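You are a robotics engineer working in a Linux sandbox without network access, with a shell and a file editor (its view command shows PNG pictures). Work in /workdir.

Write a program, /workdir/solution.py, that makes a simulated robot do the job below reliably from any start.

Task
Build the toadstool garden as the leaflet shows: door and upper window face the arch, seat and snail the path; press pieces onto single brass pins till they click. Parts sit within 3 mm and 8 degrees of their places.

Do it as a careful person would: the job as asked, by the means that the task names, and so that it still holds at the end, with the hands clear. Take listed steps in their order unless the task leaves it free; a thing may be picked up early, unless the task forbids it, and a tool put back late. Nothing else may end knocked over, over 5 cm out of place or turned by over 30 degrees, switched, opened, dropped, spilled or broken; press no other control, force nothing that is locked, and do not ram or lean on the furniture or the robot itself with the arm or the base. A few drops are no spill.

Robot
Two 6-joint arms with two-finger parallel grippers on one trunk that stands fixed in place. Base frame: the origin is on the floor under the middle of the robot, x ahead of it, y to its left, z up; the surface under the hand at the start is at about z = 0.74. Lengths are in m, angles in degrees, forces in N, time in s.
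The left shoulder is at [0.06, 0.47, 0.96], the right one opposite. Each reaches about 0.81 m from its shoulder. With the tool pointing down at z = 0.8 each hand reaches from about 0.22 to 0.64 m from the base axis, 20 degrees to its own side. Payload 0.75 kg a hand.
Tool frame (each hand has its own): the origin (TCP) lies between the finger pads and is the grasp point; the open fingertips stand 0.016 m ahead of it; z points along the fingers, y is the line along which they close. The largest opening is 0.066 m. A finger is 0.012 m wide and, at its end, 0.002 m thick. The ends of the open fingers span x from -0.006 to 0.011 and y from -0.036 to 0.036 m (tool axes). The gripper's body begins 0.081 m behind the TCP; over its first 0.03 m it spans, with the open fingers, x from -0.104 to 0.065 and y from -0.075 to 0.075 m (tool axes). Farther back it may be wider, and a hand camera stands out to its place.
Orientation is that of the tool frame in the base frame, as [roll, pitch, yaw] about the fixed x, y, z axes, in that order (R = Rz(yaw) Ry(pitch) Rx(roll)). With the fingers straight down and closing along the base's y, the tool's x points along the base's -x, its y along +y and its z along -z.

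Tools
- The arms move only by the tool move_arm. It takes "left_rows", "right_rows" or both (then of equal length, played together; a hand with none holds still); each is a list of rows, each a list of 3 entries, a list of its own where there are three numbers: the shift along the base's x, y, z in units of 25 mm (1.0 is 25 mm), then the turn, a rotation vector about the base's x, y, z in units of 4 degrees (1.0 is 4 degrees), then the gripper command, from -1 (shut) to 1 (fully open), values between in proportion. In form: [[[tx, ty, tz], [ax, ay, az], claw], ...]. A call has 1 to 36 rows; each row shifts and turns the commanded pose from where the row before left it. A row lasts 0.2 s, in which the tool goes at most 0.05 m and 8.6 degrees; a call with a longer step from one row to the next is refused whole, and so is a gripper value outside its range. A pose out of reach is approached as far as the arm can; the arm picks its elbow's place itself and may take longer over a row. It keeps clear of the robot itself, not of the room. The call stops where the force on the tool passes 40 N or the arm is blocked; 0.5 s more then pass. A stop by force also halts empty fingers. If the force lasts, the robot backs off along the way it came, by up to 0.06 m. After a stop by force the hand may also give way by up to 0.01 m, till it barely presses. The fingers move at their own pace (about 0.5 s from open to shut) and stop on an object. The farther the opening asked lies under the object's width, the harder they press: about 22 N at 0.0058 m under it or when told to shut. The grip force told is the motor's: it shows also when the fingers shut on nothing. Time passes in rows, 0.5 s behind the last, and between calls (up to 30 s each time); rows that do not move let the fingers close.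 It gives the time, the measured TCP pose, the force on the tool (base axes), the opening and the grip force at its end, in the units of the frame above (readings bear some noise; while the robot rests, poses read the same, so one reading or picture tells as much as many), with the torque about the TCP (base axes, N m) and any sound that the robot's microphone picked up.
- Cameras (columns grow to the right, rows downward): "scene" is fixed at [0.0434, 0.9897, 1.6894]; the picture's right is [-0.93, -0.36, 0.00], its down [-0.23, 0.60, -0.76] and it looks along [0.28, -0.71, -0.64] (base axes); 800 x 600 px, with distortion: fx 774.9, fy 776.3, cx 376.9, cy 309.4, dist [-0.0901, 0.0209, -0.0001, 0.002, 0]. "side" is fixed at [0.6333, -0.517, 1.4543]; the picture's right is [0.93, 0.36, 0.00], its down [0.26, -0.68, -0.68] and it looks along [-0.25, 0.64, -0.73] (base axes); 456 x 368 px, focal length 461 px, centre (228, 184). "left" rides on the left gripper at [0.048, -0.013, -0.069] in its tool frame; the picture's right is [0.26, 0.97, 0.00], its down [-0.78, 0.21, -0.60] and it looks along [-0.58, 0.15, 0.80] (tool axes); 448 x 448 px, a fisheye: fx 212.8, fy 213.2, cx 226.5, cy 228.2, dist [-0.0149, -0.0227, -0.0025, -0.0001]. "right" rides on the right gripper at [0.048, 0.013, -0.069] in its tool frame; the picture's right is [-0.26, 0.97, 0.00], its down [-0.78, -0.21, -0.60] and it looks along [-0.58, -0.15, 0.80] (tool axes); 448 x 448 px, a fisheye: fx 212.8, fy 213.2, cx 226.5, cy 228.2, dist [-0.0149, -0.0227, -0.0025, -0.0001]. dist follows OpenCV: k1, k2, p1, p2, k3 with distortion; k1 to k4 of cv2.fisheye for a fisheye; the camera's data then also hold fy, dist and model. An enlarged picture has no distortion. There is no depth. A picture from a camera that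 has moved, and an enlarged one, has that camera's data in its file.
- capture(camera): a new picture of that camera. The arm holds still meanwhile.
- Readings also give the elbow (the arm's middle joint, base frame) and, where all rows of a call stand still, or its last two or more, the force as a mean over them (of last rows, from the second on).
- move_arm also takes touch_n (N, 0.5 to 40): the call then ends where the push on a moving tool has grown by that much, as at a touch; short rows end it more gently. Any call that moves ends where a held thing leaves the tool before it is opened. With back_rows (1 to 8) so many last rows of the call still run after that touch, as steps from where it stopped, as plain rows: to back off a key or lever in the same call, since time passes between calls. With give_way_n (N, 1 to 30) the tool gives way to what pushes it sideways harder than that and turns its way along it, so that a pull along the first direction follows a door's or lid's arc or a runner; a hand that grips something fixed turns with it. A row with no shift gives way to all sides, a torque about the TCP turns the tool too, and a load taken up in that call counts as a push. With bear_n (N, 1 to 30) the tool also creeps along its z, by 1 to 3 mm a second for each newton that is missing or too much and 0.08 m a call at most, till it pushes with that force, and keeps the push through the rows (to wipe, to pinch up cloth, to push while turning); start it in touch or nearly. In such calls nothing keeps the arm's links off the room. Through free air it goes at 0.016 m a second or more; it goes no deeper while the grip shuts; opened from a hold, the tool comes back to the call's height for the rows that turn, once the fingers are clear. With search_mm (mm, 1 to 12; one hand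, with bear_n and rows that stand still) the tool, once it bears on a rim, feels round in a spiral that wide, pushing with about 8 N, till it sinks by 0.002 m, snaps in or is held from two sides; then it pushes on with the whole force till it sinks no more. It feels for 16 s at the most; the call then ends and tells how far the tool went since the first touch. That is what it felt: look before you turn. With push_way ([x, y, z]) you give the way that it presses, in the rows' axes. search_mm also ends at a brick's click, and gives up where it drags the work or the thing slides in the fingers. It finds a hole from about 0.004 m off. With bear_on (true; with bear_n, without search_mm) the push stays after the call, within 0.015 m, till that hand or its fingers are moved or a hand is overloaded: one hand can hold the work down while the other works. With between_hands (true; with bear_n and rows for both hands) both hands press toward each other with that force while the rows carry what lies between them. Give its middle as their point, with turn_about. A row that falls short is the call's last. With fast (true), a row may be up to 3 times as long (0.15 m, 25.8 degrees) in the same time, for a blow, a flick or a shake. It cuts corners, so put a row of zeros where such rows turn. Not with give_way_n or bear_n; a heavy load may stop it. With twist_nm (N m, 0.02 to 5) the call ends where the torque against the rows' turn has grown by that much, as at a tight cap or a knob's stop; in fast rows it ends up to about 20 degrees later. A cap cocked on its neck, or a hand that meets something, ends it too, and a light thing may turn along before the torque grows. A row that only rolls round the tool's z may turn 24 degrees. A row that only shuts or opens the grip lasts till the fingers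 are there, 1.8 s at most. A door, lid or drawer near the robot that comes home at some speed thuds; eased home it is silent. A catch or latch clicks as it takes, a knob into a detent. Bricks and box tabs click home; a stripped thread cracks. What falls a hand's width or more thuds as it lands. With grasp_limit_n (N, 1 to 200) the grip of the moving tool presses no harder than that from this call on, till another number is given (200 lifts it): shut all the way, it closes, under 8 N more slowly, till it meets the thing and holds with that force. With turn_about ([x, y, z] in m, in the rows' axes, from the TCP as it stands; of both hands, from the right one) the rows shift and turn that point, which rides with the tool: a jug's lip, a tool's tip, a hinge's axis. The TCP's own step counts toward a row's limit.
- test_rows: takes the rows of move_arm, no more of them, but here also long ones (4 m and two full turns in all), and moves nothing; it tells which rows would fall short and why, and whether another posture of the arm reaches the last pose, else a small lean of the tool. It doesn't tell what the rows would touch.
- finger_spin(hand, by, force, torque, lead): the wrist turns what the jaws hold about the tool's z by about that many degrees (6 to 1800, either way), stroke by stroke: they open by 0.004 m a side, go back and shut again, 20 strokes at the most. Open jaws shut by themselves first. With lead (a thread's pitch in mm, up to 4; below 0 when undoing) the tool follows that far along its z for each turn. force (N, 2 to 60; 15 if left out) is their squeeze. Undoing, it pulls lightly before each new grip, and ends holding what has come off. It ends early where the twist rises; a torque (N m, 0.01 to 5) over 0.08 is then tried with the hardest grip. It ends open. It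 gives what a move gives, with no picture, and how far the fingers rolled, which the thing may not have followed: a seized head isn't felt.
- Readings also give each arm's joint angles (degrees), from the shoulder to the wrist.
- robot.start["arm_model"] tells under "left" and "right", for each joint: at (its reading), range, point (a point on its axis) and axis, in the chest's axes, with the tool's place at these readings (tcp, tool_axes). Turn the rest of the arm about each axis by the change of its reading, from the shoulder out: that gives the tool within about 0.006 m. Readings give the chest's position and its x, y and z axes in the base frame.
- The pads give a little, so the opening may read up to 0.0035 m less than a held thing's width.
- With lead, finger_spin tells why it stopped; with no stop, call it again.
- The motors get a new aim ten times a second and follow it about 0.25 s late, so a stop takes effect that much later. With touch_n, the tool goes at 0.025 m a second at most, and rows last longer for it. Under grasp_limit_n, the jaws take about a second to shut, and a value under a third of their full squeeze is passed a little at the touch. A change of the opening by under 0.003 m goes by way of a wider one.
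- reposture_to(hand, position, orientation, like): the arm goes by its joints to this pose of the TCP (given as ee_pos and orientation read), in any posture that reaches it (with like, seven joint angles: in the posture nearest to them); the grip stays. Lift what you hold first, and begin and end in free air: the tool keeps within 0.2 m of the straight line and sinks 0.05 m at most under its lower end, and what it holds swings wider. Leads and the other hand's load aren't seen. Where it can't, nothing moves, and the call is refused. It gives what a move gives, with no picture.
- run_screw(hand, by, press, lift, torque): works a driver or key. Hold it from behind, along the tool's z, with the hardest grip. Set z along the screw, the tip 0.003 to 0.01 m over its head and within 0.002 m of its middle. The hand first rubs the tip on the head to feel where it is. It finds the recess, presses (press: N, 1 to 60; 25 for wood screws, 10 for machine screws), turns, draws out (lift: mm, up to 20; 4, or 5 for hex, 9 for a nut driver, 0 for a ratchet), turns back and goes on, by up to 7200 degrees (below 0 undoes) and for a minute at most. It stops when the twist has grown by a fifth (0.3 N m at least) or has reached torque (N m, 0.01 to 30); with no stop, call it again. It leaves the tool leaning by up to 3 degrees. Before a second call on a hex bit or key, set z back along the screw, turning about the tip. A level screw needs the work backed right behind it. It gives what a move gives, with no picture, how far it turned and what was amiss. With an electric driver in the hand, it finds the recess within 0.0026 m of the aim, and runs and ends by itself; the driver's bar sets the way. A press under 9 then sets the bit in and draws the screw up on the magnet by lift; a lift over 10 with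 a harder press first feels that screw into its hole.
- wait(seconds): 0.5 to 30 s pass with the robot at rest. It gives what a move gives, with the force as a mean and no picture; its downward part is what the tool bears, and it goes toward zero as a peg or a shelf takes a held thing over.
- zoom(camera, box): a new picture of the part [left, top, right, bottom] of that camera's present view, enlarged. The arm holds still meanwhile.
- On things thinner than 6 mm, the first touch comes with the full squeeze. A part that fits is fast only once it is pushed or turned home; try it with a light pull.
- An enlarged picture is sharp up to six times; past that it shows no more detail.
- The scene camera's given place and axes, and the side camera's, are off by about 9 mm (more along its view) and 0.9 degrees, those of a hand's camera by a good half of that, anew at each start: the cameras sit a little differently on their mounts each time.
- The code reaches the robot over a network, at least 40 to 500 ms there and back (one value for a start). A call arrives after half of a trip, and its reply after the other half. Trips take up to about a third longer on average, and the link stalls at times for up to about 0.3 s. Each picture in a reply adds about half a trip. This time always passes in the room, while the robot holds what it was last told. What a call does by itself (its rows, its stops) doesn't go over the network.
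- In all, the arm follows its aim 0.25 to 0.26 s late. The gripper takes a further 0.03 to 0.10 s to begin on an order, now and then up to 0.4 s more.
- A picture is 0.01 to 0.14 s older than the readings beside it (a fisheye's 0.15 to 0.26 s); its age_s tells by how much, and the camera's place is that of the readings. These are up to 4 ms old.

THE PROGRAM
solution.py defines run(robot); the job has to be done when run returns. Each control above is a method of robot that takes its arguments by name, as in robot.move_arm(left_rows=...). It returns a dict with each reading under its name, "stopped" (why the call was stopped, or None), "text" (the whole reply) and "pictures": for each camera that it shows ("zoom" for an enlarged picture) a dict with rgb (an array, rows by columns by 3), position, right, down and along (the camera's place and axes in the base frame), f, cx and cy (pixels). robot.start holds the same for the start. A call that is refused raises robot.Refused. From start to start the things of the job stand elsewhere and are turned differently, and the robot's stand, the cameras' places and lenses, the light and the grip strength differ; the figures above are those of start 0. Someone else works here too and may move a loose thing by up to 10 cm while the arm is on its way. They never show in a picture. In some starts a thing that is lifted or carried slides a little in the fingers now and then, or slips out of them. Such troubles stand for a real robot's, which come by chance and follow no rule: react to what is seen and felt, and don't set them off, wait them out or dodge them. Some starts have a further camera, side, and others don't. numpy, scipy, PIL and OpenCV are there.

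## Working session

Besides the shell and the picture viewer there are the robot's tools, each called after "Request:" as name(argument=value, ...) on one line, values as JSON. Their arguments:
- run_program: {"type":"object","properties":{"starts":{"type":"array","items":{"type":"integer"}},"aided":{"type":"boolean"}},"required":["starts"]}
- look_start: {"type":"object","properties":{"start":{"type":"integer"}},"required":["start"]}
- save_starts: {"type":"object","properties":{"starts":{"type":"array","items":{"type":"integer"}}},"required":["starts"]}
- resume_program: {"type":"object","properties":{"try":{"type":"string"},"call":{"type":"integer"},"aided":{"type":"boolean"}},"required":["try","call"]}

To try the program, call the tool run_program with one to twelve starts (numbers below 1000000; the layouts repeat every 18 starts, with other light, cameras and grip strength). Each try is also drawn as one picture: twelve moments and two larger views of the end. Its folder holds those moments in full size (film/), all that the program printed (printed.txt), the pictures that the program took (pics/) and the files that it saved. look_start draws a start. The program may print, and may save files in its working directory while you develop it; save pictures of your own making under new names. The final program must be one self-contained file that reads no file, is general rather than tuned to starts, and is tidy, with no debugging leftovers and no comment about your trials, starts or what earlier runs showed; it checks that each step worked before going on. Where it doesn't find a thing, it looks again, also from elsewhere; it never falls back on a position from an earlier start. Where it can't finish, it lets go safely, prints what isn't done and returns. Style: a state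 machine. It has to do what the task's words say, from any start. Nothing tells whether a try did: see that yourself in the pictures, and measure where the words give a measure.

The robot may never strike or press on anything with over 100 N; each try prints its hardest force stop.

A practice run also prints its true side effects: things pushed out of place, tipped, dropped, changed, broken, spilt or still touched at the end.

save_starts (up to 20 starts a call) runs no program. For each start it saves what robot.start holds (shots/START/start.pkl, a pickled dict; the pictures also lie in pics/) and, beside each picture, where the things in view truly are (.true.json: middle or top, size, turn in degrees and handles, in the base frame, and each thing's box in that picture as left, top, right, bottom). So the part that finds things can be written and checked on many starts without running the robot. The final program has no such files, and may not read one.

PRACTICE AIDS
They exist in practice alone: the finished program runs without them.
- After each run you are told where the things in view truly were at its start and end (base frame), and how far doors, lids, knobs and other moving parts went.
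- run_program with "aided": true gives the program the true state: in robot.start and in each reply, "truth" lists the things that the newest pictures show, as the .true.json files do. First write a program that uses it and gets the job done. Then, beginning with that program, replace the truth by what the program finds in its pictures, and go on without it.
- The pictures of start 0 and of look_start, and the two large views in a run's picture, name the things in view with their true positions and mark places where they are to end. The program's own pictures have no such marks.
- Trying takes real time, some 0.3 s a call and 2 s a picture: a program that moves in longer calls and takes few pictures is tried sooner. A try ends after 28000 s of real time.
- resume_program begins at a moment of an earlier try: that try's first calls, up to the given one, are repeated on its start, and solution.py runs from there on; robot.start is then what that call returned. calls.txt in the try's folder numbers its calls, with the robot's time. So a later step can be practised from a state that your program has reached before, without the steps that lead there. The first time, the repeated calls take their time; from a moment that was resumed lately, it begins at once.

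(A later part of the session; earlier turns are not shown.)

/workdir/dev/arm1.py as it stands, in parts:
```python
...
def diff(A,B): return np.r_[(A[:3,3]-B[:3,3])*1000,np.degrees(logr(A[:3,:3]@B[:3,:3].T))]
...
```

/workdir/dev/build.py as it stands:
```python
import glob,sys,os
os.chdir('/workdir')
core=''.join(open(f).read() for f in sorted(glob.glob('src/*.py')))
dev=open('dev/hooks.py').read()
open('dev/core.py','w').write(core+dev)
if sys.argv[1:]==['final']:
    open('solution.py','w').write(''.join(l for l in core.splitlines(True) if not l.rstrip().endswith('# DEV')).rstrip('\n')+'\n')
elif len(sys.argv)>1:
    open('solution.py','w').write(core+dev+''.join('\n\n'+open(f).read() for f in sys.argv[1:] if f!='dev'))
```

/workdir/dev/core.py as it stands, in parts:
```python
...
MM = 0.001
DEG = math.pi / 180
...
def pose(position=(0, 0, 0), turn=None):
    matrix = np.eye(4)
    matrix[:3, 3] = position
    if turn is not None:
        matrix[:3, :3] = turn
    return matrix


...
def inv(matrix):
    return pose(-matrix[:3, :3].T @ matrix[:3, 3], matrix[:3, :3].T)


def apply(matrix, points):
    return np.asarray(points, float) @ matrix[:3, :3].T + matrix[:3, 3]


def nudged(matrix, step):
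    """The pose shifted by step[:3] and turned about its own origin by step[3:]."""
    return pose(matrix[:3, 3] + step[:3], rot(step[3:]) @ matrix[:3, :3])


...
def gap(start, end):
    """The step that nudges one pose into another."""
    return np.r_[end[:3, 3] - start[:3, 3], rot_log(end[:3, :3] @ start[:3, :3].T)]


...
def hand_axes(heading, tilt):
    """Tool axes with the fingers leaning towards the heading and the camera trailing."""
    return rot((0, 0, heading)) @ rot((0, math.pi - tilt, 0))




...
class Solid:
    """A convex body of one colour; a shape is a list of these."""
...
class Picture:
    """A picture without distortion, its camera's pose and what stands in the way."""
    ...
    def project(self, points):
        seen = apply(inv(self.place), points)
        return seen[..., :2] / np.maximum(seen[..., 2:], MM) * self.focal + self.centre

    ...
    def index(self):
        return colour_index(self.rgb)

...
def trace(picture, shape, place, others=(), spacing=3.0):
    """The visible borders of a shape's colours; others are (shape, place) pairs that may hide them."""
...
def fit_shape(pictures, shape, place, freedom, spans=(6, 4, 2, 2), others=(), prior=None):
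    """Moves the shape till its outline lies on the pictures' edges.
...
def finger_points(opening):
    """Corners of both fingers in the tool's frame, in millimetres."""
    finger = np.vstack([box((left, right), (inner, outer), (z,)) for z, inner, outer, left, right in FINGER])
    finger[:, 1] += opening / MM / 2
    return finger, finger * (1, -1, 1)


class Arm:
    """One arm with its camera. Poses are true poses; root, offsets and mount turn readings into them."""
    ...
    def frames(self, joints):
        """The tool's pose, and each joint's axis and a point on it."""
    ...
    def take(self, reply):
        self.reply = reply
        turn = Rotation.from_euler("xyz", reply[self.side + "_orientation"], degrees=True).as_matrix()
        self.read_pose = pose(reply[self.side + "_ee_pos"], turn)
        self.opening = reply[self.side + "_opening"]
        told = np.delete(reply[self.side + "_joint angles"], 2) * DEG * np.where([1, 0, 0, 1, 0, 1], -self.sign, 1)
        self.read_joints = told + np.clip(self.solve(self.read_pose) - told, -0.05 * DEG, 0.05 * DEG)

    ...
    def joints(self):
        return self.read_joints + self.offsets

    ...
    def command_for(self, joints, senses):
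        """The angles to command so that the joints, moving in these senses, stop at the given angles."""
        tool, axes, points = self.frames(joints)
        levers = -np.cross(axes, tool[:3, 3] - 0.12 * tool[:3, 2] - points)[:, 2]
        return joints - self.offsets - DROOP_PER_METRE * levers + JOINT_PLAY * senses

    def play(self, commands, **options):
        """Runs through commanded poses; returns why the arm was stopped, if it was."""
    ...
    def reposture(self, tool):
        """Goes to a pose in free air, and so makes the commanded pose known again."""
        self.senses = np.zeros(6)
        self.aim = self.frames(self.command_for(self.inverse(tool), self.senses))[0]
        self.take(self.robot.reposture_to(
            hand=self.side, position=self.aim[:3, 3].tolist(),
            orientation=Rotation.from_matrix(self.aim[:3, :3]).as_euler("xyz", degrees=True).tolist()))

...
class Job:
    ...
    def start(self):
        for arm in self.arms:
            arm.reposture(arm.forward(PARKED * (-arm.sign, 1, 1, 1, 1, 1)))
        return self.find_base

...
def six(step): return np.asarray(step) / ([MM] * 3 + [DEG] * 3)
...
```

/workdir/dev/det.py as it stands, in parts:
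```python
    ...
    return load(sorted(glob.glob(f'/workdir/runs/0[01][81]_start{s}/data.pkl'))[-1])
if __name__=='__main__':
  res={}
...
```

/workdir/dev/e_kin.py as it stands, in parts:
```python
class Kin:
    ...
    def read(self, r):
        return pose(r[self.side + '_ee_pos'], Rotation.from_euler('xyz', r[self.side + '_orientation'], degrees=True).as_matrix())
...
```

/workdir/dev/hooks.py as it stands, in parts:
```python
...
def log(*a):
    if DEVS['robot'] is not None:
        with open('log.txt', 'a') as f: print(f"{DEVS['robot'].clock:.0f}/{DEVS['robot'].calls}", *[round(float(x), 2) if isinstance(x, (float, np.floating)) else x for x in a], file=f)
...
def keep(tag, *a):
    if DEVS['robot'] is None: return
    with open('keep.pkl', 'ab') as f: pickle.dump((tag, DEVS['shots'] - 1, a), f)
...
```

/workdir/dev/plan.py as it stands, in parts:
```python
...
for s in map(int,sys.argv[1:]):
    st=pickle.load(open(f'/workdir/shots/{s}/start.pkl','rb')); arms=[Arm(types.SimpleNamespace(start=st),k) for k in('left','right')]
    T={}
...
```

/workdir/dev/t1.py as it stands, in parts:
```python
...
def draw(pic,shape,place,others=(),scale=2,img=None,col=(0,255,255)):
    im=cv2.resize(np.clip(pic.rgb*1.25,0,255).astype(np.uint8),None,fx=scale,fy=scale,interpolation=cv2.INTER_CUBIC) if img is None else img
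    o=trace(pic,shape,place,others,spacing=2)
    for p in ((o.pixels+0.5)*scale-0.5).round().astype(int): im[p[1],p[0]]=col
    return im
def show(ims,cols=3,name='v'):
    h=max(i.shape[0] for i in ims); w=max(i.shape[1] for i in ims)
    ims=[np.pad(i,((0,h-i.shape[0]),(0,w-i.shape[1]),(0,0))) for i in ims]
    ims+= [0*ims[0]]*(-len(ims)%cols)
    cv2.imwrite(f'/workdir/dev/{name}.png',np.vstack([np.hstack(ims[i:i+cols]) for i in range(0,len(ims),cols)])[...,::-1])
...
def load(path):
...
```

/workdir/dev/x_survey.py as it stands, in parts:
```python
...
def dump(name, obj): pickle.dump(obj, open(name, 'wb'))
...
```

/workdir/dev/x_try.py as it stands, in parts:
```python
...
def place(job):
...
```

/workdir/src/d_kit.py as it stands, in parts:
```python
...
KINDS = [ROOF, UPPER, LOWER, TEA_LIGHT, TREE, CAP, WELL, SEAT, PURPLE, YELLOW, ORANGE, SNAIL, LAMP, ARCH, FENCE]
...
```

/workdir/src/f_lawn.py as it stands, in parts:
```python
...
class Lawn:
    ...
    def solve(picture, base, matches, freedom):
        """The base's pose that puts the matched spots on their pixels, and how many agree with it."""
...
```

```bash
cd /workdir
grep -v -e settle -e shot runs/012_start14/log.txt | grep -v -e ' lifted' -e ' left ' -e opened| cut -c1-230 | head -64
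```

```text
15/7 ref 0.93
111/48 cal 0.62 20 [486.3 -86.2 758.1] -89.99
176/85    marks upper storey 145.2 56.6 -110
176/85    marks lower storey 132.0 46.5 153
176/85 survey 19 [('roof', 623, 133, 3), ('upper storey', 472, 106, -110), ('lower storey', 322, 159, 153), ('tea light', 377, -290, -2), ('tree', 339, -23, 4), ('tree', 646, -18, 0), ('small cap', 288, 57, 4), ('well', 633, -147,
176/85 ITEM 0 fence right (0, 0, 17) tilt 20 cost 3.61
186/87   look 0.95 [-0.3 -0.3  0.7 -0.   0.   0.1]
192/92   shut 46.4 24.7 [-0.4 -0.3 -0.2 -0.1  0.1  0.2]
192/93   held 0.91 450 moved [ 0.4  0.1  0.   0.1  0.6 -0.1] open 46.4
199/96   held 0.89 335 moved [ 0.1  0.   0.  -0.   0.3 -0. ] open 46.4
199/96   lawn [ 0.1  0.  -0.1 -0.  -0.   0.1]
206/103   held 0.91 328 moved [ 0.   0.  -0.  -0.1 -0.1 -0.1] open 46.1
206/103   lawn [-0.2  0.2 -0.4  0.1  0.1  0.1]
215/110   down foot [ 1.4  1.6  7.8  0.7  0.  -0.3] F [-3.2 -2.9 13.1] open 46.4 None ["right joints allow a turn about the tool's z of: [220.0, -120.0]"]
218/111   bear foot [ 1.   1.4  7.5  0.7  0.1 -0.2] F [-0.1  0.1  7.3] open 46.4 None ["right joints allow a turn about the tool's z of: [220.0, -120.0]"]
218/112   held 0.87 348 moved [-0.   0.  -0.2 -0.3  3.7 -0.1] open 46.4
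221/115   lawn [ 0.1  0.1 -0.5  0.   0.   0.1]
221/115  CHECK fence 0.97 [ 0.1 -0.3  0.3 -0.4  0.1 -0.1]
221/115 ITEM 1 fence right (18, 0, 17) tilt 10 cost 2.36
226/117   look 0.96 [-0.2  0.1 -0.1 -0.   0.  -0.1]
232/122   shut 10.4 25.4 [-0.   0.9  0.6  0.2  0.2 -0.4]
232/123   held 0.95 222 moved [-0.6  0.6 -0.1  0.6  1.   0.4] open 10.4
236/126   held 0.96 165 moved [ 0.1  0.  -0.1 -0.2  0.  -0. ] open 10.4
236/126   lawn [-0.1 -0.2 -0.4 -0.   0.1 -0.1]
243/133   held 0.98 168 moved [-0.  -0.   0.  -0.2  0.   0.1] open 10.4
243/133   lawn [-0.  -0.2  0.1 -0.1 -0.   0. ]
252/140   down foot [ 0.4 -0.3  0.2 -0.2 -0.1  0.1] F [1.7 1.4 9. ] open 10.1 None ["right joints allow a turn about the tool's z of: [130.0, -210.0]"]
255/141   bear foot [ 0.6 -0.2  0.1 -0.1 -0.1  0. ] F [2.4 1.9 5.9] open 10.1 None ["right joints allow a turn about the tool's z of: [130.0, -210.0]"]
255/142   held 0.96 165 moved [-0.  -0.  -0.  -0.3  0.2  0.1] open 10.1
258/145   lawn [ 0.1 -0.2  0.   0.  -0.  -0. ]
258/145  CHECK fence 0.99 [ 0.1 -0.2  0.2  0.1  0.1 -1.4]
258/145 ITEM 2 fence right (18, 0, 17) tilt 10 cost 2.64
261/147   look 0.94 [-0.4 -0.3  0.3  0.  -0.   0.1]
267/152   shut 10.1 25.5 [ 0.  -0.1 -0.3  0.1  0.  -0.1]
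267/153   held 0.77 99 moved [ 0.  -0.1 -0.3 -0.3 -0.1 -1.1] open 10.1
274/156   held 0.71 79 moved [ 0.2  0.  -0.  -0.   0.3  0.1] open 10.1
274/156   lawn [-0.2  0.  -0.4  0.   0.1  0.1]
281/163   held 0.7 80 moved [ 0.   0.  -0.1 -0.  -0.1  0. ] open 10.1
281/163   lawn [-0.3 -0.1 -0.3 -0.   0.1  0. ]
290/170   down foot [ 0.4 -0.4  0.6  0.1 -0.  -0.2] F [ 0.9  1.6 10.4] open 10.1 None ["right joints allow a turn about the tool's z of: [220.0, -120.0]"]
292/171   bear foot [ 0.4 -0.4  0.6  0.1 -0.  -0.2] F [0.  1.1 6.7] open 10.1 None ["right joints allow a turn about the tool's z of: [220.0, -120.0]"]
292/172   held 0.73 83 moved [-0.1  0.1 -0.   0.3  0.3  0.5] open 10.1
295/175   lawn [-0.1  0.1 -0.1 -0.   0.1 -0. ]
295/175  CHECK fence 0.96 [-0.   0.   0.4 -0.   0.2 -1.3]
295/175 ITEM 3 fence right (18, 0, 17) tilt 0 cost 2.81
300/177   look 0.95 [-0.5  0.3  0.4  0.   0.   0.1]
311/187   shut 10.4 25.2 [-0.8 -0.1 -0.4 -0.1  0.2  0.1]
311/188   held 0.54 222 moved [ 0.5  1.4 -0.  -0.3  0.2 -2.1] open 10.4
317/191   held 0.92 180 moved [ 0.2  1.9 -0.1 -0.1  0.1 -2.9] open 10.4
317/191   lawn [ 0.2  0.3 -0.   0.   0.1 -0. ]
324/198   held 0.93 181 moved [ 0.   0.1 -0.  -0.1 -0.  -0.1] open 10.4
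324/198   lawn [-0.   0.2 -0.1  0.   0.1 -0.1]
333/205   down foot [ 0.3 -0.7  0.2 -0.  -0.1 -0.3] F [-2.1 -2.2  7.4] open 10.4 None ["right joints allow a turn about the tool's z of: [210.0, -130.0]"]
335/206   bear foot [ 0.1 -0.8  0.2 -0.1 -0.1 -0.3] F [0.1 0.7 7. ] open 10.4 None ["right joints allow a turn about the tool's z of: [210.0, -130.0]"]
335/207   held 0.95 181 moved [-0.  -0.  -0.  -0.1  0.1 -0.1] open 10.4
338/210   lawn [ 0.1  0.  -0.2  0.   0.1 -0. ]
338/210  CHECK fence 0.97 [ 0.2 -0.5  0.2 -0.1  0.2 -0.4]
338/210 ITEM 4 arch right (-14, 0, 24) tilt 10 cost 0.69
347/213   look 0.8 [-0.3 -0.2  0.4  0.  -0.   0.3]
359/223   shut 10.4 25.5 [ 0.2  1.   0.5  0.3 -0.   0. ]
359/224   held 0.68 201 moved [ 0.8  2.4 -0.5 -0.8 -0.3 -1.2] open 10.4
367/227   held 0.8 178 moved [-0.1  0.1  0.   0.2  0.1 -0.5] open 10.4
367/227   lawn [-0.   0.  -0.1  0.   0.1 -0.1]
374/234   held 0.81 181 moved [ 0.1  0.1  0.  -0.1 -0.3 -0. ] open 10.4
```

View /workdir/runs/012_start14/film.png

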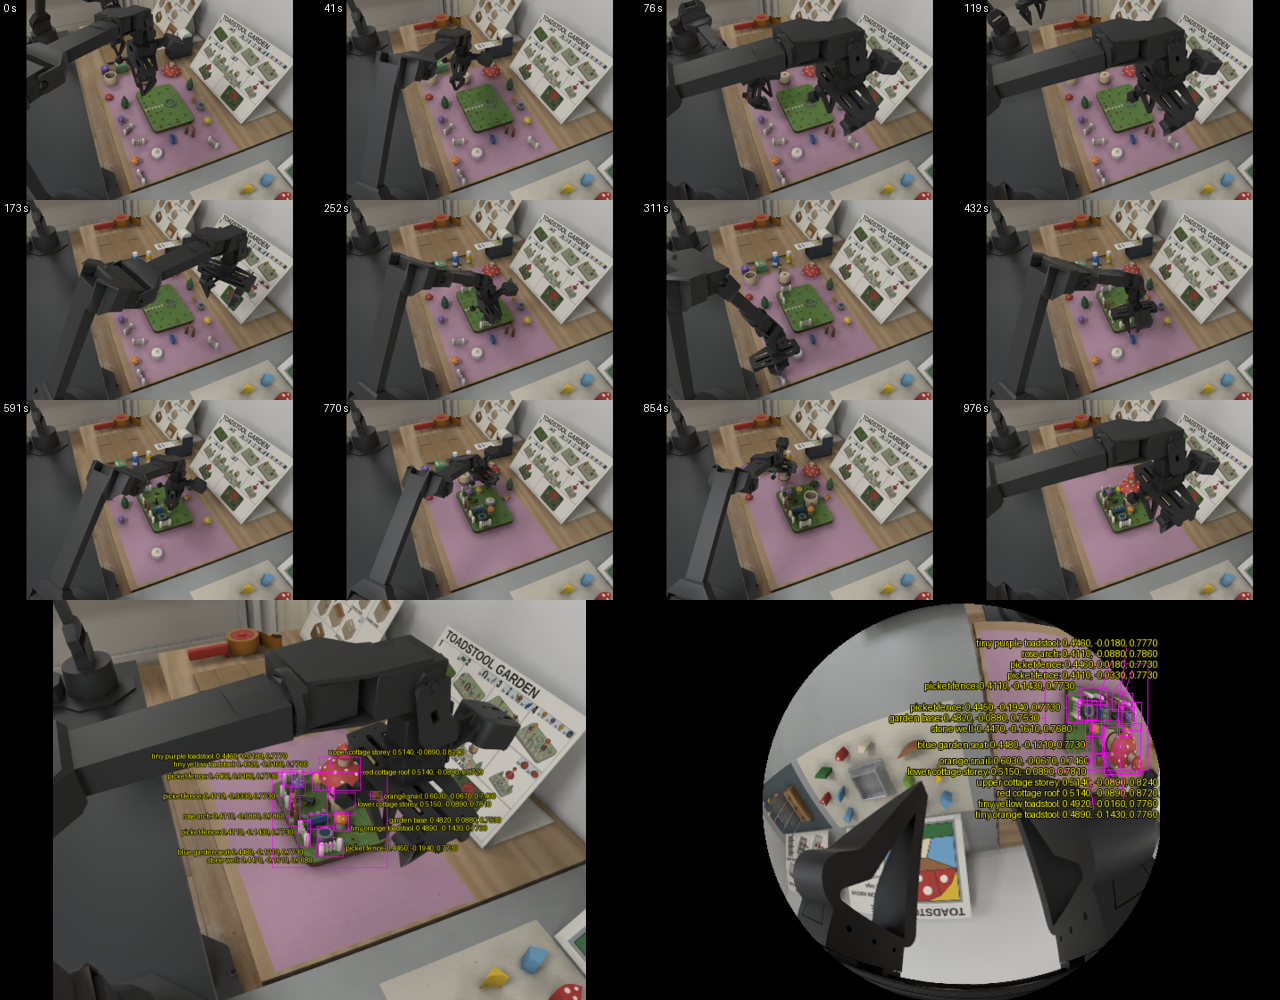

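```bash
cd /workdir && python - <<'E'
import re
L=open('runs/012_start14/log.txt').read().split('\n'); on=False; out=''
for l in L:
    l=re.sub(r'^\d+/\d+ +','',l); l=re.sub(r'"right joints allow[^"]*",? ?|None |"left joints[^"]*",? ?','',l); l=re.sub(r' +',' ',l).replace('[ ','[').replace('-0. ','0 ').replace(' 0. ',' 0 ').replace('[]','')
    if l.startswith('ITEM 5'): on=True
    if not on: continue
    if l.startswith(('ITEM','SKIP')): out+='\n'+l; n=0
    elif l.startswith('held'):
        n+=1; v=[abs(float(x)) for x in re.search(r'\[(.*)\]',l)[1].split()]
        out+=' |h'+l[4:l.index('moved')]+(l[l.index('['):l.index(']')+1] if max(v)>1 else '')
    elif l.startswith('lawn None'): out+=' nolawn'
    elif l.startswith('look'): out+=' |'+l[:9]
    elif l.startswith(('shut','lifted')): out+=' |'+' '.join(l.split()[:2])
    elif l.startswith(('down','bear','CHECK','TROUBLE')): out+='\n   '+l
print(out)
E
sed -n '/ITEM 0/,/CHECK/p' runs/012_start14/log.txt | grep settle | cut -d' ' -f5- | tr -s ' ' | tr '\n' ';'
```

```text
ITEM 5 snail right (2.9, 0, 22) tilt 30 cost 2.35 |look 0.68 |shut 0.0 |h 0.01 110  |lifted 0.0 |h 0.0 81  |h 0.0 81 
   down foot [1.6 1.5 1.7 0.4 -0.5 -0.1] F [1.9 0 2.5] open 0.0 
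   bear foot [2.5 3. -10.9 0.7 -0.8 0 ] F [-0.7 -1.7 7.4] open 0.0  |h 0.03 83 
   CHECK snail 0.0 [0. 0 -0.1 0 0.1 0 ]
ITEM 6 seat right (0, 0, 15) tilt 10 cost 3.15 |look 0.81 |shut 15.1 |h 0.64 173  |lifted 15.1 |h 0.81 135 [1.4 0.4 1. 2. 1.3 0.1] |h 0.82 134 
   down foot [2.8 3.1 10.1 1. -0.7 0 ] F [-6. -6.2 16.7] open 15.1 
   bear foot [-0.2 1.1 1.3 0.4 0.1 -0.1] F [-3. -2.1 11.2] open 15.1  |h 0.8 133 [-0.2 -0.1 0 1.3 1.2 -0.1]
   CHECK seat 0.95 [-0.7 0.8 1.8 0.1 1.2 -0.2]
ITEM 7 lamp left (0, 0, 14) tilt 30 cost 4.69 |look 0.93 |shut 11.2 |h 0.15 81  |lifted 10.8 |h 0.12 177  |h 0.09 161 
   down foot [5.3 -4.4 8.1 -0.6 -1. 0.4] F [-8. 7.8 3.8] open 10.4 
   bear foot [7.1 -8.5 -0.8 -1.9 -1.2 0.4] F [-4. 5.5 11.2] open 10.4  |h 0.09 157 
   CHECK lamp 0.08 [0.1 0.2 -1.9 0.3 0.6 0 ]
ITEM 8 well right (0, 0, 14) tilt 30 cost 7.53 |look 0.7  |shut 28.1 |h 0.22 217 [-0.6 1.2 0.2 0.2 -0.1 -0.2] |lifted 28.1 |h 0.56 156 [0.5 1.7 -0.3 -0.6 -1.4 1.3] |h 0.57 162 
   down foot [-0.2 0 0. 0.1 0.2 0.2] F [-9.9 -4.6 5.9] open 28.1 ['heard: snap']
   bear foot [0 0.2 0 0.2 0.3 0.2] F [-11.5 -7.8 13.4] open 28.1  |h 0.33 167 
   CHECK well 0.66 [-0.3 0.2 -0.7 0 0.6 0 ]
ITEM 9 orange toadstool right (0, 0, 24) tilt 0 cost 0.69 |look 0.65 |shut 25.9 |h 0.64 185 [1.2 0.9 -0.1 0.2 0.3 0.1] |lifted 25.9 |h 0.74 137 [0.9 0.2 -0.1 0.5 -1.9 0 ] |h 0.75 137 
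   down foot [-0.6 0.5 1.8 0 0.1 0 ] F [-7.9 -4.2 8.9] open 25.9 ['heard: snap']
   bear foot [-0.7 0.7 1.6 0 0.1 0 ] F [-7.5 -3.9 11.2] open 25.9  |h 0.78 136 [0.1 0 -0.1 0.4 -1.3 0 ]
   CHECK orange toadstool 0.86 [-0.6 0.4 3. -1.1 -0.9 0 ]
ITEM 10 purple toadstool left (0, 0, 24) tilt 20 cost 2.88 |look 0.65 |shut 25.9 |h 0.71 253  |lifted 25.9 |h 0.63 186  |h 0.61 186 
   down foot [1.4 -1.6 6.8 -0.4 -0.8 -0.7] F [-2.8 3.9 7.5] open 25.6 
   bear foot [1.4 -1.1 0.8 -0.3 -0.8 -0.7] F [-3.5 5.1 11.8] open 25.9  |h 0.57 191 [-0.3 0 0.1 0.1 5.9 -0.2]
   CHECK purple toadstool 0.7 [-0.5 0.5 3.1 -0.7 -1.3 0 ]
ITEM 11 yellow toadstool right (0, 0, 24) tilt 20 cost 0.84 |look 0.62 |shut 25.9 |h 0.69 206  |lifted 25.9 |h 0.75 155  |h 0.74 155 
   down foot [0.5 0.2 0.8 -0.2 -0.3 0.2] F [-5. -5. 6.1] open 25.9 ['heard: snap']
   bear foot [0.6 0.6 0.8 -0.1 -0.4 0.1] F [-8.8 -8.7 12.8] open 25.6  |h 0.8 154 [0.1 0.1 -0.5 0.3 1.2 -0.2]
   CHECK yellow toadstool 0.84 [-0.6 -0.2 2.1 0.5 -1.4 0 ]
ITEM 12 tea light right (0, 0, 16) tilt 20 cost 2.88 |look 0.98 |shut 34.9 |h 0.84 245 [0.1 1. 0.1 -0.8 0.4 -1.3] |lifted 35.6 |h 0.93 187  |h 0.93 185 
   down foot [0.5 -0.4 1.2 -0.3 -0.3 0 ] F [-8.9 -6.7 7. ] open 34.9 
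   bear foot [0.4 0 1.4 -0.3 -0.3 0.1] F [-10.4 -8. 7.3] open 34.9  |h 0.76 186 
   CHECK tea light 0.72 [-0.5 0.4 1.1 -0.1 -0.2 0 ]
ITEM 13 tree right (0, 0, 17) tilt 30 cost 2.46 |look 0.67 |shut 30.6 |h 0.45 339 [0.3 1.8 0.1 -0.6 0 0.1] |lifted 30.6 |h 0.57 246  |h 0.57 245 
   down foot [4.2 1.2 9.4 0.5 -0.9 -0.1] F [-10.5 -10.8 10.3] open 30.6 
   bear foot [5.9 2.9 8.7 0.9 -1.4 0.2] F [-6.2 -6.1 11. ] open 30.6  |h 0.43 250 [0 0 -0.1 -0.1 3.5 0 ]
   CHECK tree 0.17 [-0.2 0.5 0.8 -2.1 -2.5 0 ]
SKIP tree
ITEM 15 lower storey left (0, 0, 39) tilt 50 cost 6.91 |look 0.66 |shut 55.1 |h 0.29 520 [-0.1 0.9 0.4 -2.1 0.2 -1.1] |lifted 55.1 |h 0.71 487 [-0.2 0.7 0.2 2.4 0.7 1. ] |h 0.7 483 
   down foot [0.7 -1. 1.1 0 -0.1 -0.1] F [-1.9 3.3 3.4] open 55.1 
   bear foot [1.2 -1.4 1.2 0 -0.4 -0.2] F [-7.1 11.2 7.3] open 55.1  |h 0.71 496 [-0.1 0 0.2 -0.1 3.2 -0.2]
   CHECK lower storey 0.68 [-0.1 -0.2 0.8 0.2 0.3 -0.2]
ITEM 16 upper storey right (0, 0, 37) tilt 40 cost 2.82 |look 0.86 |shut 47.9 |h 0.66 397  |lifted 47.9 |h 0.74 359  |h 0.76 360 
   down foot [0.7 -0.5 -0.1 0.1 0 0 ] F [-4. -1.9 3.3] open 47.5 
   bear foot [1.4 -0.1 -0.5 0.2 0.1 -0.3] F [-3.1 -1.2 6.1] open 47.5  |h 0.75 360 [-0.2 0 0.3 -0.1 1.3 -0.2]
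   CHECK upper storey 0.88 [0.9 -0.7 -0.7 -1.4 0.5 0.6]
ITEM 17 roof left (0, 0, 45) tilt 50 cost 3.89 |look 0.9  |shut 19.4 |h 0.51 309 [-2. -1.4 -0.5 0.9 0.5 -0.4] |lifted 19.4 |h 0.7 284 [-0.8 -0.6 1.4 -0.1 3.2 0.2] |h 0.72 283 
   down foot [-0.3 0.2 1. -0.2 -0.1 -0.3] F [-1.8 2.8 1.1] open 19.4 
   bear foot [1.3 -1. 0.9 -0.7 -0.5 -0.3] F [0.5 1. 5.5] open 19.4  |h 0.7 286 [0.1 0.1 0.8 0.2 2.7 -0.3]
   CHECK roof 0.91 [1.2 -0.3 -0.3 -0.8 -1.3 0 ]
ITEM 18 small cap right (0, 0, 8.5) tilt 20 cost 0.66 |look 0.58 |shut 33.8 |h 0.52 189 [-0.1 0.2 -0.1 -0.7 2.6 -0.3] |lifted 33.8 |h 0.66 149 [0.3 0 -0.2 -0.2 1.7 -0.1] |h 0.64 149  nolawn
   down foot [-0.1 -0.5 -0.6 0 0.2 -0.1] F [0.2 1.5 3.7] open 33.5 ['heard: snap']
   bear foot [4.5 2.3 -0.6 1.1 -1.2 -0.1] F [3.3 2.9 12.2] open 33.1  |h 0.59 145 [-0.5 0 -0.3 -0.2 4.9 0 ]
   CHECK small cap 0.52 [0.2 -0.7 -1. 1.1 0.8 0 ]
settle [ 1.9 1.5 -2.8] [ 0.4 -0.6 -0.2];settle [-0.1 -0.4 0.2] [-0.2 -0. 0.2];settle [ 3. -1. -8.9] [ 0.4 -0.1 -0.3];settle [-2.6 2.7 0.3] [0.1 0.1 0.2];settle [ 2.1 -1.4 0.5] [-0.1 -0.2 0. ];settle [-0.7 -0.8 -2.4] [ 0.1 0.2 -0.2];settle [-1.4 0.1 0.1] [-0. 0.2 0.2];settle [-0.5 0.4 0.2] [ 0.1 -0. 0.1];settle [ 0.8 -0. -1.9] [-0.1 -0.2 -0.4];settle [-1.6 1. 0.3] [-0.1 0.4 0.1];settle [ 1.2 -1. 0.5] [ 0.2 -0.3 0. ];settle [ 0.9 -2.2 -1. ] [-0.3 -0. 0. ];settle [-1.8 2. -0.7] [-0.1 0.1 0.1];settle [1.4 0.1 1.4] [ 0.3 -0. -0.2];
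```

```bash
cd /workdir/dev && cat > rv.py <<'E'
"""run viewer: Run(n,start).pic(i), .sheet([...])"""
from t1 import *
import glob,os
def stream(p):
    out=[]
    if not os.path.exists(p): return out
    with open(p,'rb') as f:
        while True:
            try: out.append(pickle.load(f))
            except EOFError: return out
K={k.name:k for k in KINDS}
class Run:
    def __init__(s,n,start=None):
        s.dir=glob.glob(f'/workdir/runs/{n:03d}_start{"*" if start is None else start}')[0]; s.shots=stream(s.dir+'/shots.pkl'); s.keep=stream(s.dir+'/keep.pkl'); s.start=pickle.load(open(s.dir+'/start.pkl','rb'))
        s.A={k:Arm(types.SimpleNamespace(start=s.start),k) for k in('left','right')}
        for t,i,a in s.keep:
            if t=='cal':
                s.base=a[0]
                for k,v in a[1].items(): s.A[k].offsets,s.A[k].mount,s.A[k].gain,s.A[k].root=v
    def pic(s,i):
        x=s.shots[i]; d=dict(x['data']); d['rgb']=cv2.imdecode(d['rgb'],1)
        return Picture(d,x['tool']@x['mount'],x['gain'],[Solid('black',apply(inv(x['mount']),p*MM)/MM) for p in finger_points(x['opening'])])
    def image(s,i,size=300,crop=1.0):
        p=s.pic(i); sc=2; im=cv2.resize((255*np.clip(p.rgb/240,0,1)**0.8).astype(np.uint8),None,fx=sc,fy=sc,interpolation=cv2.INTER_CUBIC); c=np.array([448,448])
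        for t,j,a in s.keep:
            if j==i and len(a)==2 and isinstance(a[0],str):
                for q in ((trace(p,K[a[0]].shape,a[1],spacing=4).pixels+.5)*sc).astype(int): cv2.circle(im,tuple(q.tolist()),1 if crop<.7 else 2,(0,255,255),-1)
                c=(p.project(apply(a[1],(0,0,K[a[0]].height/2)))*sc).astype(int)
        h=int(448*crop); c=np.clip(c,h,896-h); im=cv2.resize(im[c[1]-h:c[1]+h,c[0]-h:c[0]+h],(size,size),interpolation=cv2.INTER_AREA)[::-1,::-1].copy()
        cv2.putText(im,str(i),(3,14),0,0.5,(255,255,0),1); return im
    def calls(s): return stream(s.dir+'/calls.pkl')
def sheet(n,start,idx,cols=5,size=300,crop=1.0):
    r=Run(n,start); show([r.image(i,size,crop) for i in idx],cols)
if __name__=='__main__':
    a=sys.argv; sheet(int(a[1]),int(a[2]),eval(a[3]),*[eval(x) for x in a[4:]])
E
grep -e ITEM -e shot ../runs/012_start14/log.txt | grep -A1 ITEM | grep -v '^--' | awk '{printf "%s ", ($2=="ITEM")?$4:$3}'; echo
python rv.py 12 14 "[65,66,75,76,77,79,105,106,108,109]"
python - <<'E'
from rv import *
np.set_printoptions(precision=2)
r=Run(12); C=r.calls(); a=r.A['right']; prev=None
for n,(name,kw,rep) in enumerate(C):
    if name!='move_arm' or 'right_rows' not in kw: continue
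    a.take(rep); q=a.read_joints
    if prev is not None and 95<=n<=109:
        T=a.frames(a.command_for(prev+a.offsets,0))[0]; T0=T
        for row in kw['right_rows']: T=nudged(T,np.r_[np.array(row[0])*.025,np.array(row[1])*4*DEG])
        print(n,len(kw['right_rows']),'cmd',(a.solve(T)-a.solve(T0))/DEG,'got',(q-prev)/DEG)
    prev=q
print(q/DEG)
E
```

```text
fence 40 fence 46 fence 52 fence 58 arch 64 snail 70 seat 76 lamp 82 well 88 orange 94 purple 100 yellow 106 tea 112 tree 118 lower 124 upper 130 roof 136 small 142 
96 2 cmd [-0.85  0.59  0.7   0.51 -1.6  -0.6 ] got [-0.64  0.53  0.85  0.39 -1.7  -0.7 ]
97 2 cmd [ 0.81  0.15 -1.24  0.12  0.42  0.34] got [ 0.48  0.13 -0.17  0.28  0.1   0.26]
98 2 cmd [-0.66 -0.17 -0.1  -0.39  0.13 -0.41] got [-0.13  0.08 -0.78 -0.4   0.6  -0.06]
99 2 cmd [-0.1  -0.93  1.58  0.47 -0.84 -0.09] got [-0.1  -0.04  0.6   0.08 -0.7   0.03]
100 2 cmd [ 0.17 -0.57  0.08  0.17  0.4  -0.14] got [ 0.    0.    0.    0.12  0.22 -0.03]
101 2 cmd [ 0.17 -0.25  0.1   0.04 -0.17 -0.1 ] got [ 0.    0.    0.08  0.49  0.12 -0.59]
103 2 cmd [ 0.27  1.39 -0.02 -0.68 -0.5   1.  ] got [-0.01 -0.1   0.61 -0.56 -1.05  0.36]
104 2 cmd [ 0.17  0.74 -1.46  0.44  0.94  0.14] got [ 0.21  0.6  -1.2   0.13  1.2   0.47]
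105 2 cmd [-0.45 -2.01  1.46  0.08 -0.82 -0.82] got [ 0.02 -0.34  0.5   0.25 -0.66 -0.24]
106 2 cmd [-0.33 -0.02  0.16 -0.49  0.26 -0.1 ] got [-0.41 -0.26  0.5  -0.1  -0.02 -0.4 ]
107 2 cmd [ 0.79  2.   -1.37 -0.1   0.33  0.81] got [ 0.42  0.33 -0.3  -0.3   0.21  0.33]
108 2 cmd [-0.54 -0.78 -0.12  0.5  -0.16 -0.09] got [ 0.03 -0.02 -0.6   0.1   0.28  0.37]
109 10 cmd [-0.31  1.9   1.77  0.36 -2.04 -1.32] got [-0.33  0.36  0.7   0.82 -1.4  -0.8 ]
[ 5.55 -5.35 94.8  -1.49 86.19 -1.35]
```

View /workdir/dev/v.png

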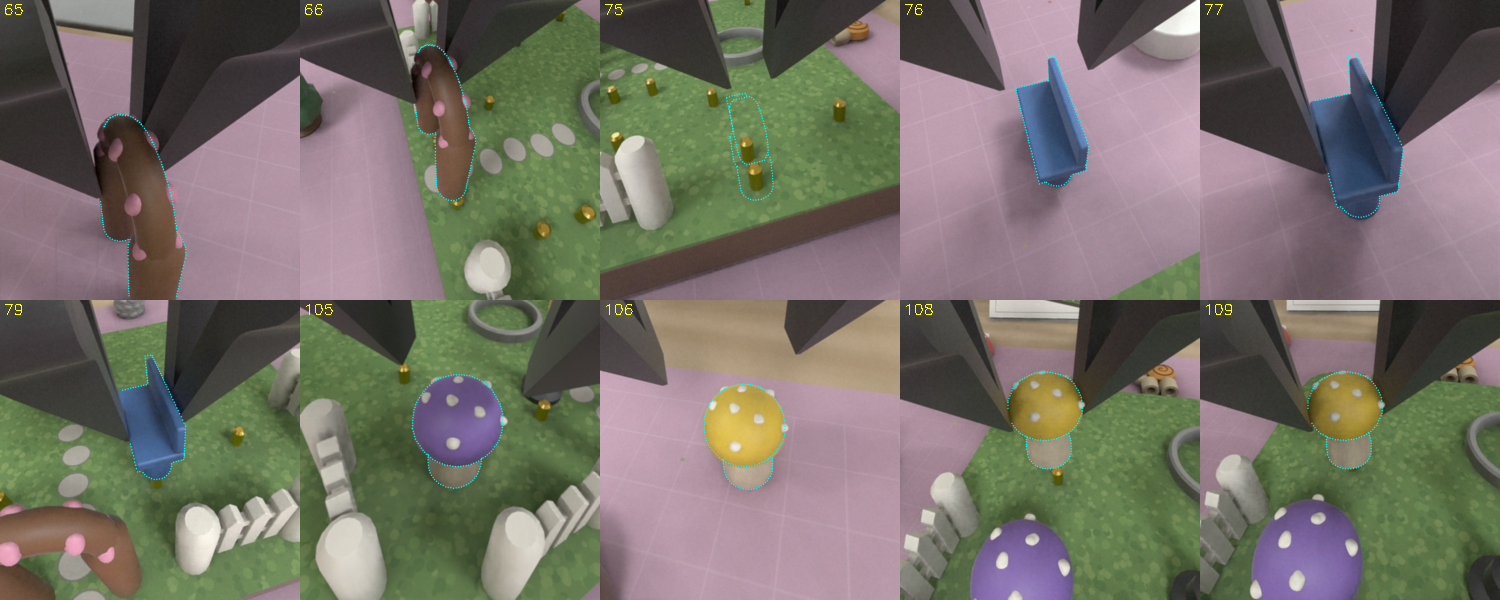

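```bash
cd /workdir/dev && python rv.py 12 14 "[70,71,82,83,84,87,118,121,122,123]" && cat > x_jit.py <<'E'
def plain_run(robot):
    np.set_printoptions(precision=2)
    a = Arm(robot, 'right'); T = pose((0.45, -0.1, 0.88), hand_axes(40 * DEG, 20 * DEG)); a.reposture(T); R = {}
    def series(tag, steps, rows=1, **o):
        out = []; q0 = a.read_joints
        for s in steps:
            if s is None: a.take(robot.wait(seconds=0.5))
            else:
                c = a.frames(a.solve(a.aim) + np.array(s) * DEG)[0]; a.play([c] * rows, **o)
            out.append((a.read_joints - q0) / DEG)
        R[tag] = (steps, np.array(out))
    z = [0] * 6
    series('wait', [None] * 4); series('still1', [z] * 8); series('still4', [z] * 8, 4)
    for j in (0, 1, 2, 4):
        e = np.eye(6)[j]; series(f'j{j}', [e * .2] * 12 + [e * -.2] * 14)
    series('touch', [z] * 6, 2, touch_n=20)
    rng = np.random.default_rng(0)
    series('rand', list(rng.normal(0, .5, (60, 6))), 1); series('rand4', list(rng.normal(0, .5, (40, 6))), 4)
    pickle.dump(R, open('jit.pkl', 'wb'))
E
python build.py dev/x_jit.py
```

```text
(no output)
```

View /workdir/dev/v.png

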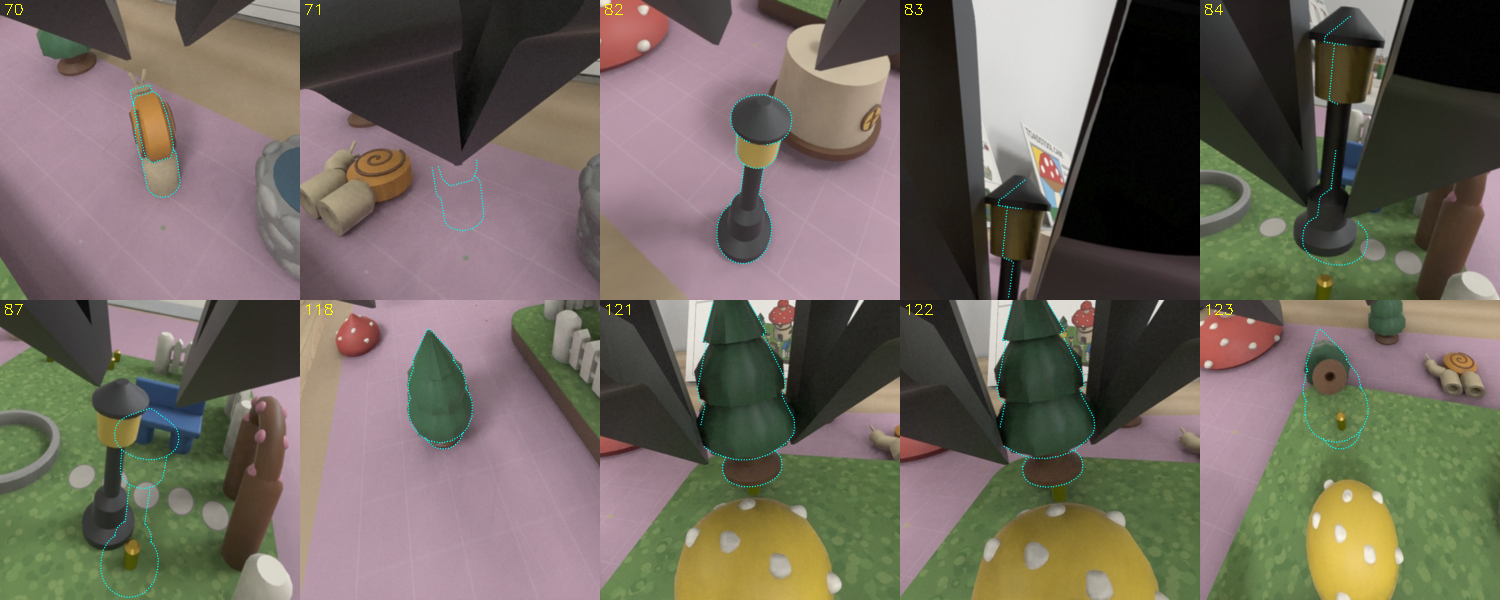

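Request:
run_program(starts=[14])

```text
start 14: the program ran to its end; ended at 231 s after 231 calls; force stops 0; side effects: none; picture: runs/013_start14/film.png
truly, at the start (base frame, m): garden base middle [0.482, -0.088, 0.753], turned -90.0 degrees; picket fence middle [0.309, -0.157, 0.755], turned 32.0 degrees; picket fence middle [0.291, -0.359, 0.755], turned -83.0 degrees; picket fence middle [0.327, -0.225, 0.755], turned 164.0 degrees; picket fence middle [0.576, -0.327, 0.755], turned 103.0 degrees; rose arch middle [0.52, -0.254, 0.768], turned -53.0 degrees; blue garden seat middle [0.448, -0.258, 0.755], turned 83.0 degrees; orange snail middle [0.621, -0.096, 0.756], turned -125.0 degrees; battery tea light middle [0.373, -0.292, 0.757], turned -99.0 degrees; lower cottage storey middle [0.318, 0.158, 0.763], turned 153.0 degrees; upper cottage storey middle [0.468, 0.104, 0.767], turned -108.0 degrees; red cottage roof middle [0.619, 0.131, 0.771], turned -90.0 degrees; stone well middle [0.628, -0.148, 0.75], turned 74.0 degrees; tiny yellow toadstool middle [0.607, -0.233, 0.758], turned -94.0 degrees; tiny purple toadstool middle [0.296, -0.105, 0.758], turned -156.0 degrees; tiny orange toadstool middle [0.289, -0.299, 0.758], turned 145.0 degrees
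truly, at the end (base frame, m): garden base middle [0.482, -0.088, 0.753], turned -90.0 degrees; picket fence middle [0.309, -0.157, 0.755], turned 32.0 degrees; picket fence middle [0.291, -0.359, 0.755], turned -83.0 degrees; picket fence middle [0.327, -0.225, 0.755], turned 164.0 degrees; picket fence middle [0.576, -0.327, 0.755], turned 103.0 degrees; rose arch middle [0.52, -0.254, 0.768], turned -53.0 degrees; blue garden seat middle [0.448, -0.258, 0.755], turned 83.0 degrees; orange snail middle [0.621, -0.096, 0.756], turned -125.0 degrees; battery tea light middle [0.373, -0.292, 0.757], turned -99.0 degrees; lower cottage storey middle [0.318, 0.158, 0.763], turned 153.0 degrees; upper cottage storey middle [0.468, 0.104, 0.767], turned -108.0 degrees; red cottage roof middle [0.619, 0.131, 0.771], turned -90.0 degrees; stone well middle [0.628, -0.148, 0.75], turned 74.0 degrees; tiny yellow toadstool middle [0.607, -0.233, 0.758], turned -94.0 degrees; tiny purple toadstool middle [0.296, -0.105, 0.758], turned -156.0 degrees; tiny orange toadstool middle [0.289, -0.299, 0.758], turned 145.0 degrees
cpu 4 shots 0
```

```bash
cd /workdir/dev && python - <<'E'
from rv import *
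np.set_printoptions(precision=2)
R=pickle.load(open('../runs/013_start14/jit.pkl','rb'))
for k in('wait','still1','still4','touch'): print(k,np.diff(R[k][1],axis=0).std(0),R[k][1].std(0))
print(R['still1'][1].T)
for j in(0,1,2,4): print(j,R[f'j{j}'][1][:,j])
r=Run(12); ims=[]
for i in (46,70,76,106,105,82,87,100,136,124):
    p=r.pic(i); x=r.shots[i]; sh=[Solid('black',q) for q in finger_points(x['opening'])]; p.hand=[]
    f=fit_shape([p],sh,x['tool'],np.array([3*MM]*3+[.3*DEG]*3),(24,16,8,4,2)); d=inv(x['tool'])@f.place
    print(i,x['side'],round(x['opening']*1000,1),round(f.support,2),f.length,six(gap(np.eye(4),d)))
    ims.append(cv2.resize(draw(p,sh,f.place,img=draw(p,sh,x['tool'],col=(255,255,0),scale=1),scale=1)[::-1,::-1][:224],None,fx=.8,fy=.8,interpolation=cv2.INTER_AREA))
show(ims[:8],4)
E
```

```text
wait [0.01 0.   0.03 0.   0.   0.  ] [0.01 0.   0.03 0.01 0.   0.01]
still1 [0.02 0.03 0.04 0.01 0.03 0.02] [0.02 0.02 0.03 0.01 0.05 0.02]
still4 [0.02 0.01 0.02 0.01 0.02 0.  ] [0.02 0.03 0.06 0.01 0.03 0.  ]
touch [0.01 0.02 0.04 0.01 0.05 0.  ] [0.01 0.01 0.02 0.01 0.03 0.  ]
[[ 0.   -0.05 -0.05 -0.05 -0.04 -0.04 -0.04 -0.03]
 [ 0.02  0.08  0.08  0.1   0.07  0.09  0.1   0.1 ]
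 [-0.1  -0.12 -0.13 -0.17 -0.1  -0.13 -0.13 -0.2 ]
 [ 0.    0.03  0.03  0.03  0.01  0.01  0.01  0.  ]
 [ 0.    0.    0.   -0.02 -0.1  -0.1  -0.1  -0.1 ]
 [-0.   -0.07 -0.07 -0.07 -0.07 -0.07 -0.07 -0.07]]
0 [-0.01  0.19  0.45  0.45  0.72  1.01  1.11  1.33  1.49  1.82  1.81  2.09  2.2   2.19  2.19  1.92  1.78  1.46  1.34  1.05  0.99  0.62  0.48  0.17 -0.04 -0.16]
1 [-0.    0.1   0.16  0.48  0.54  0.97  1.04  1.1   1.41  1.44  1.81  1.84  2.    2.    1.99  2.01  1.96  2.04  1.99  1.94  1.86  1.7   1.39  1.23  0.86  0.74]
2 [ 0.    0.2   0.28  0.6   1.    1.    1.2   1.29  1.59  1.8   2.1   2.4   2.4   2.29  2.28  1.82  1.78  1.49  1.4   1.08  1.1   0.79  0.67  0.6   0.4  -0.05]
4 [-0.28 -0.24  0.08  0.18  0.53  0.7   0.68  0.98  0.99  1.48  1.48  1.6   1.72  1.84  1.28  1.22  1.18  1.18  0.68  0.58  0.62  0.04  0.05  0.18 -0.42 -0.63]
46 right 19.4 0.37 61 [-2.23 -0.13  0.84  0.    0.03 -0.  ]
70 right 16.2 0.41 121 [-2.78  0.05 -0.14  0.13  0.02  0.04]
76 right 24.1 0.23 105 [-2.59  0.11 -0.19  0.06  0.02 -0.06]
106 right 37.8 0.23 85 [-2.12  0.35 -0.98  0.03  0.03 -0.02]
105 left 33.8 0.13 23 [-1.88  0.41 -2.55  0.03  0.02 -0.06]
82 left 24.8 0.19 22 [-1.52 -0.04 -0.38  0.    0.01 -0.01]
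87 left 20.5 0.22 25 [ 0.58  0.04  0.09  0.   -0.01  0.01]
100 left 37.4 0.33 19 [-1.59 -0.02 -0.46 -0.   -0.01  0.  ]
136 left 29.2 0.21 37 [-0.84  0.05 -1.66  0.01  0.   -0.01]
124 left 64.8 0.45 1 [-0.   -0.63 -0.18  0.    0.   -0.  ]
```

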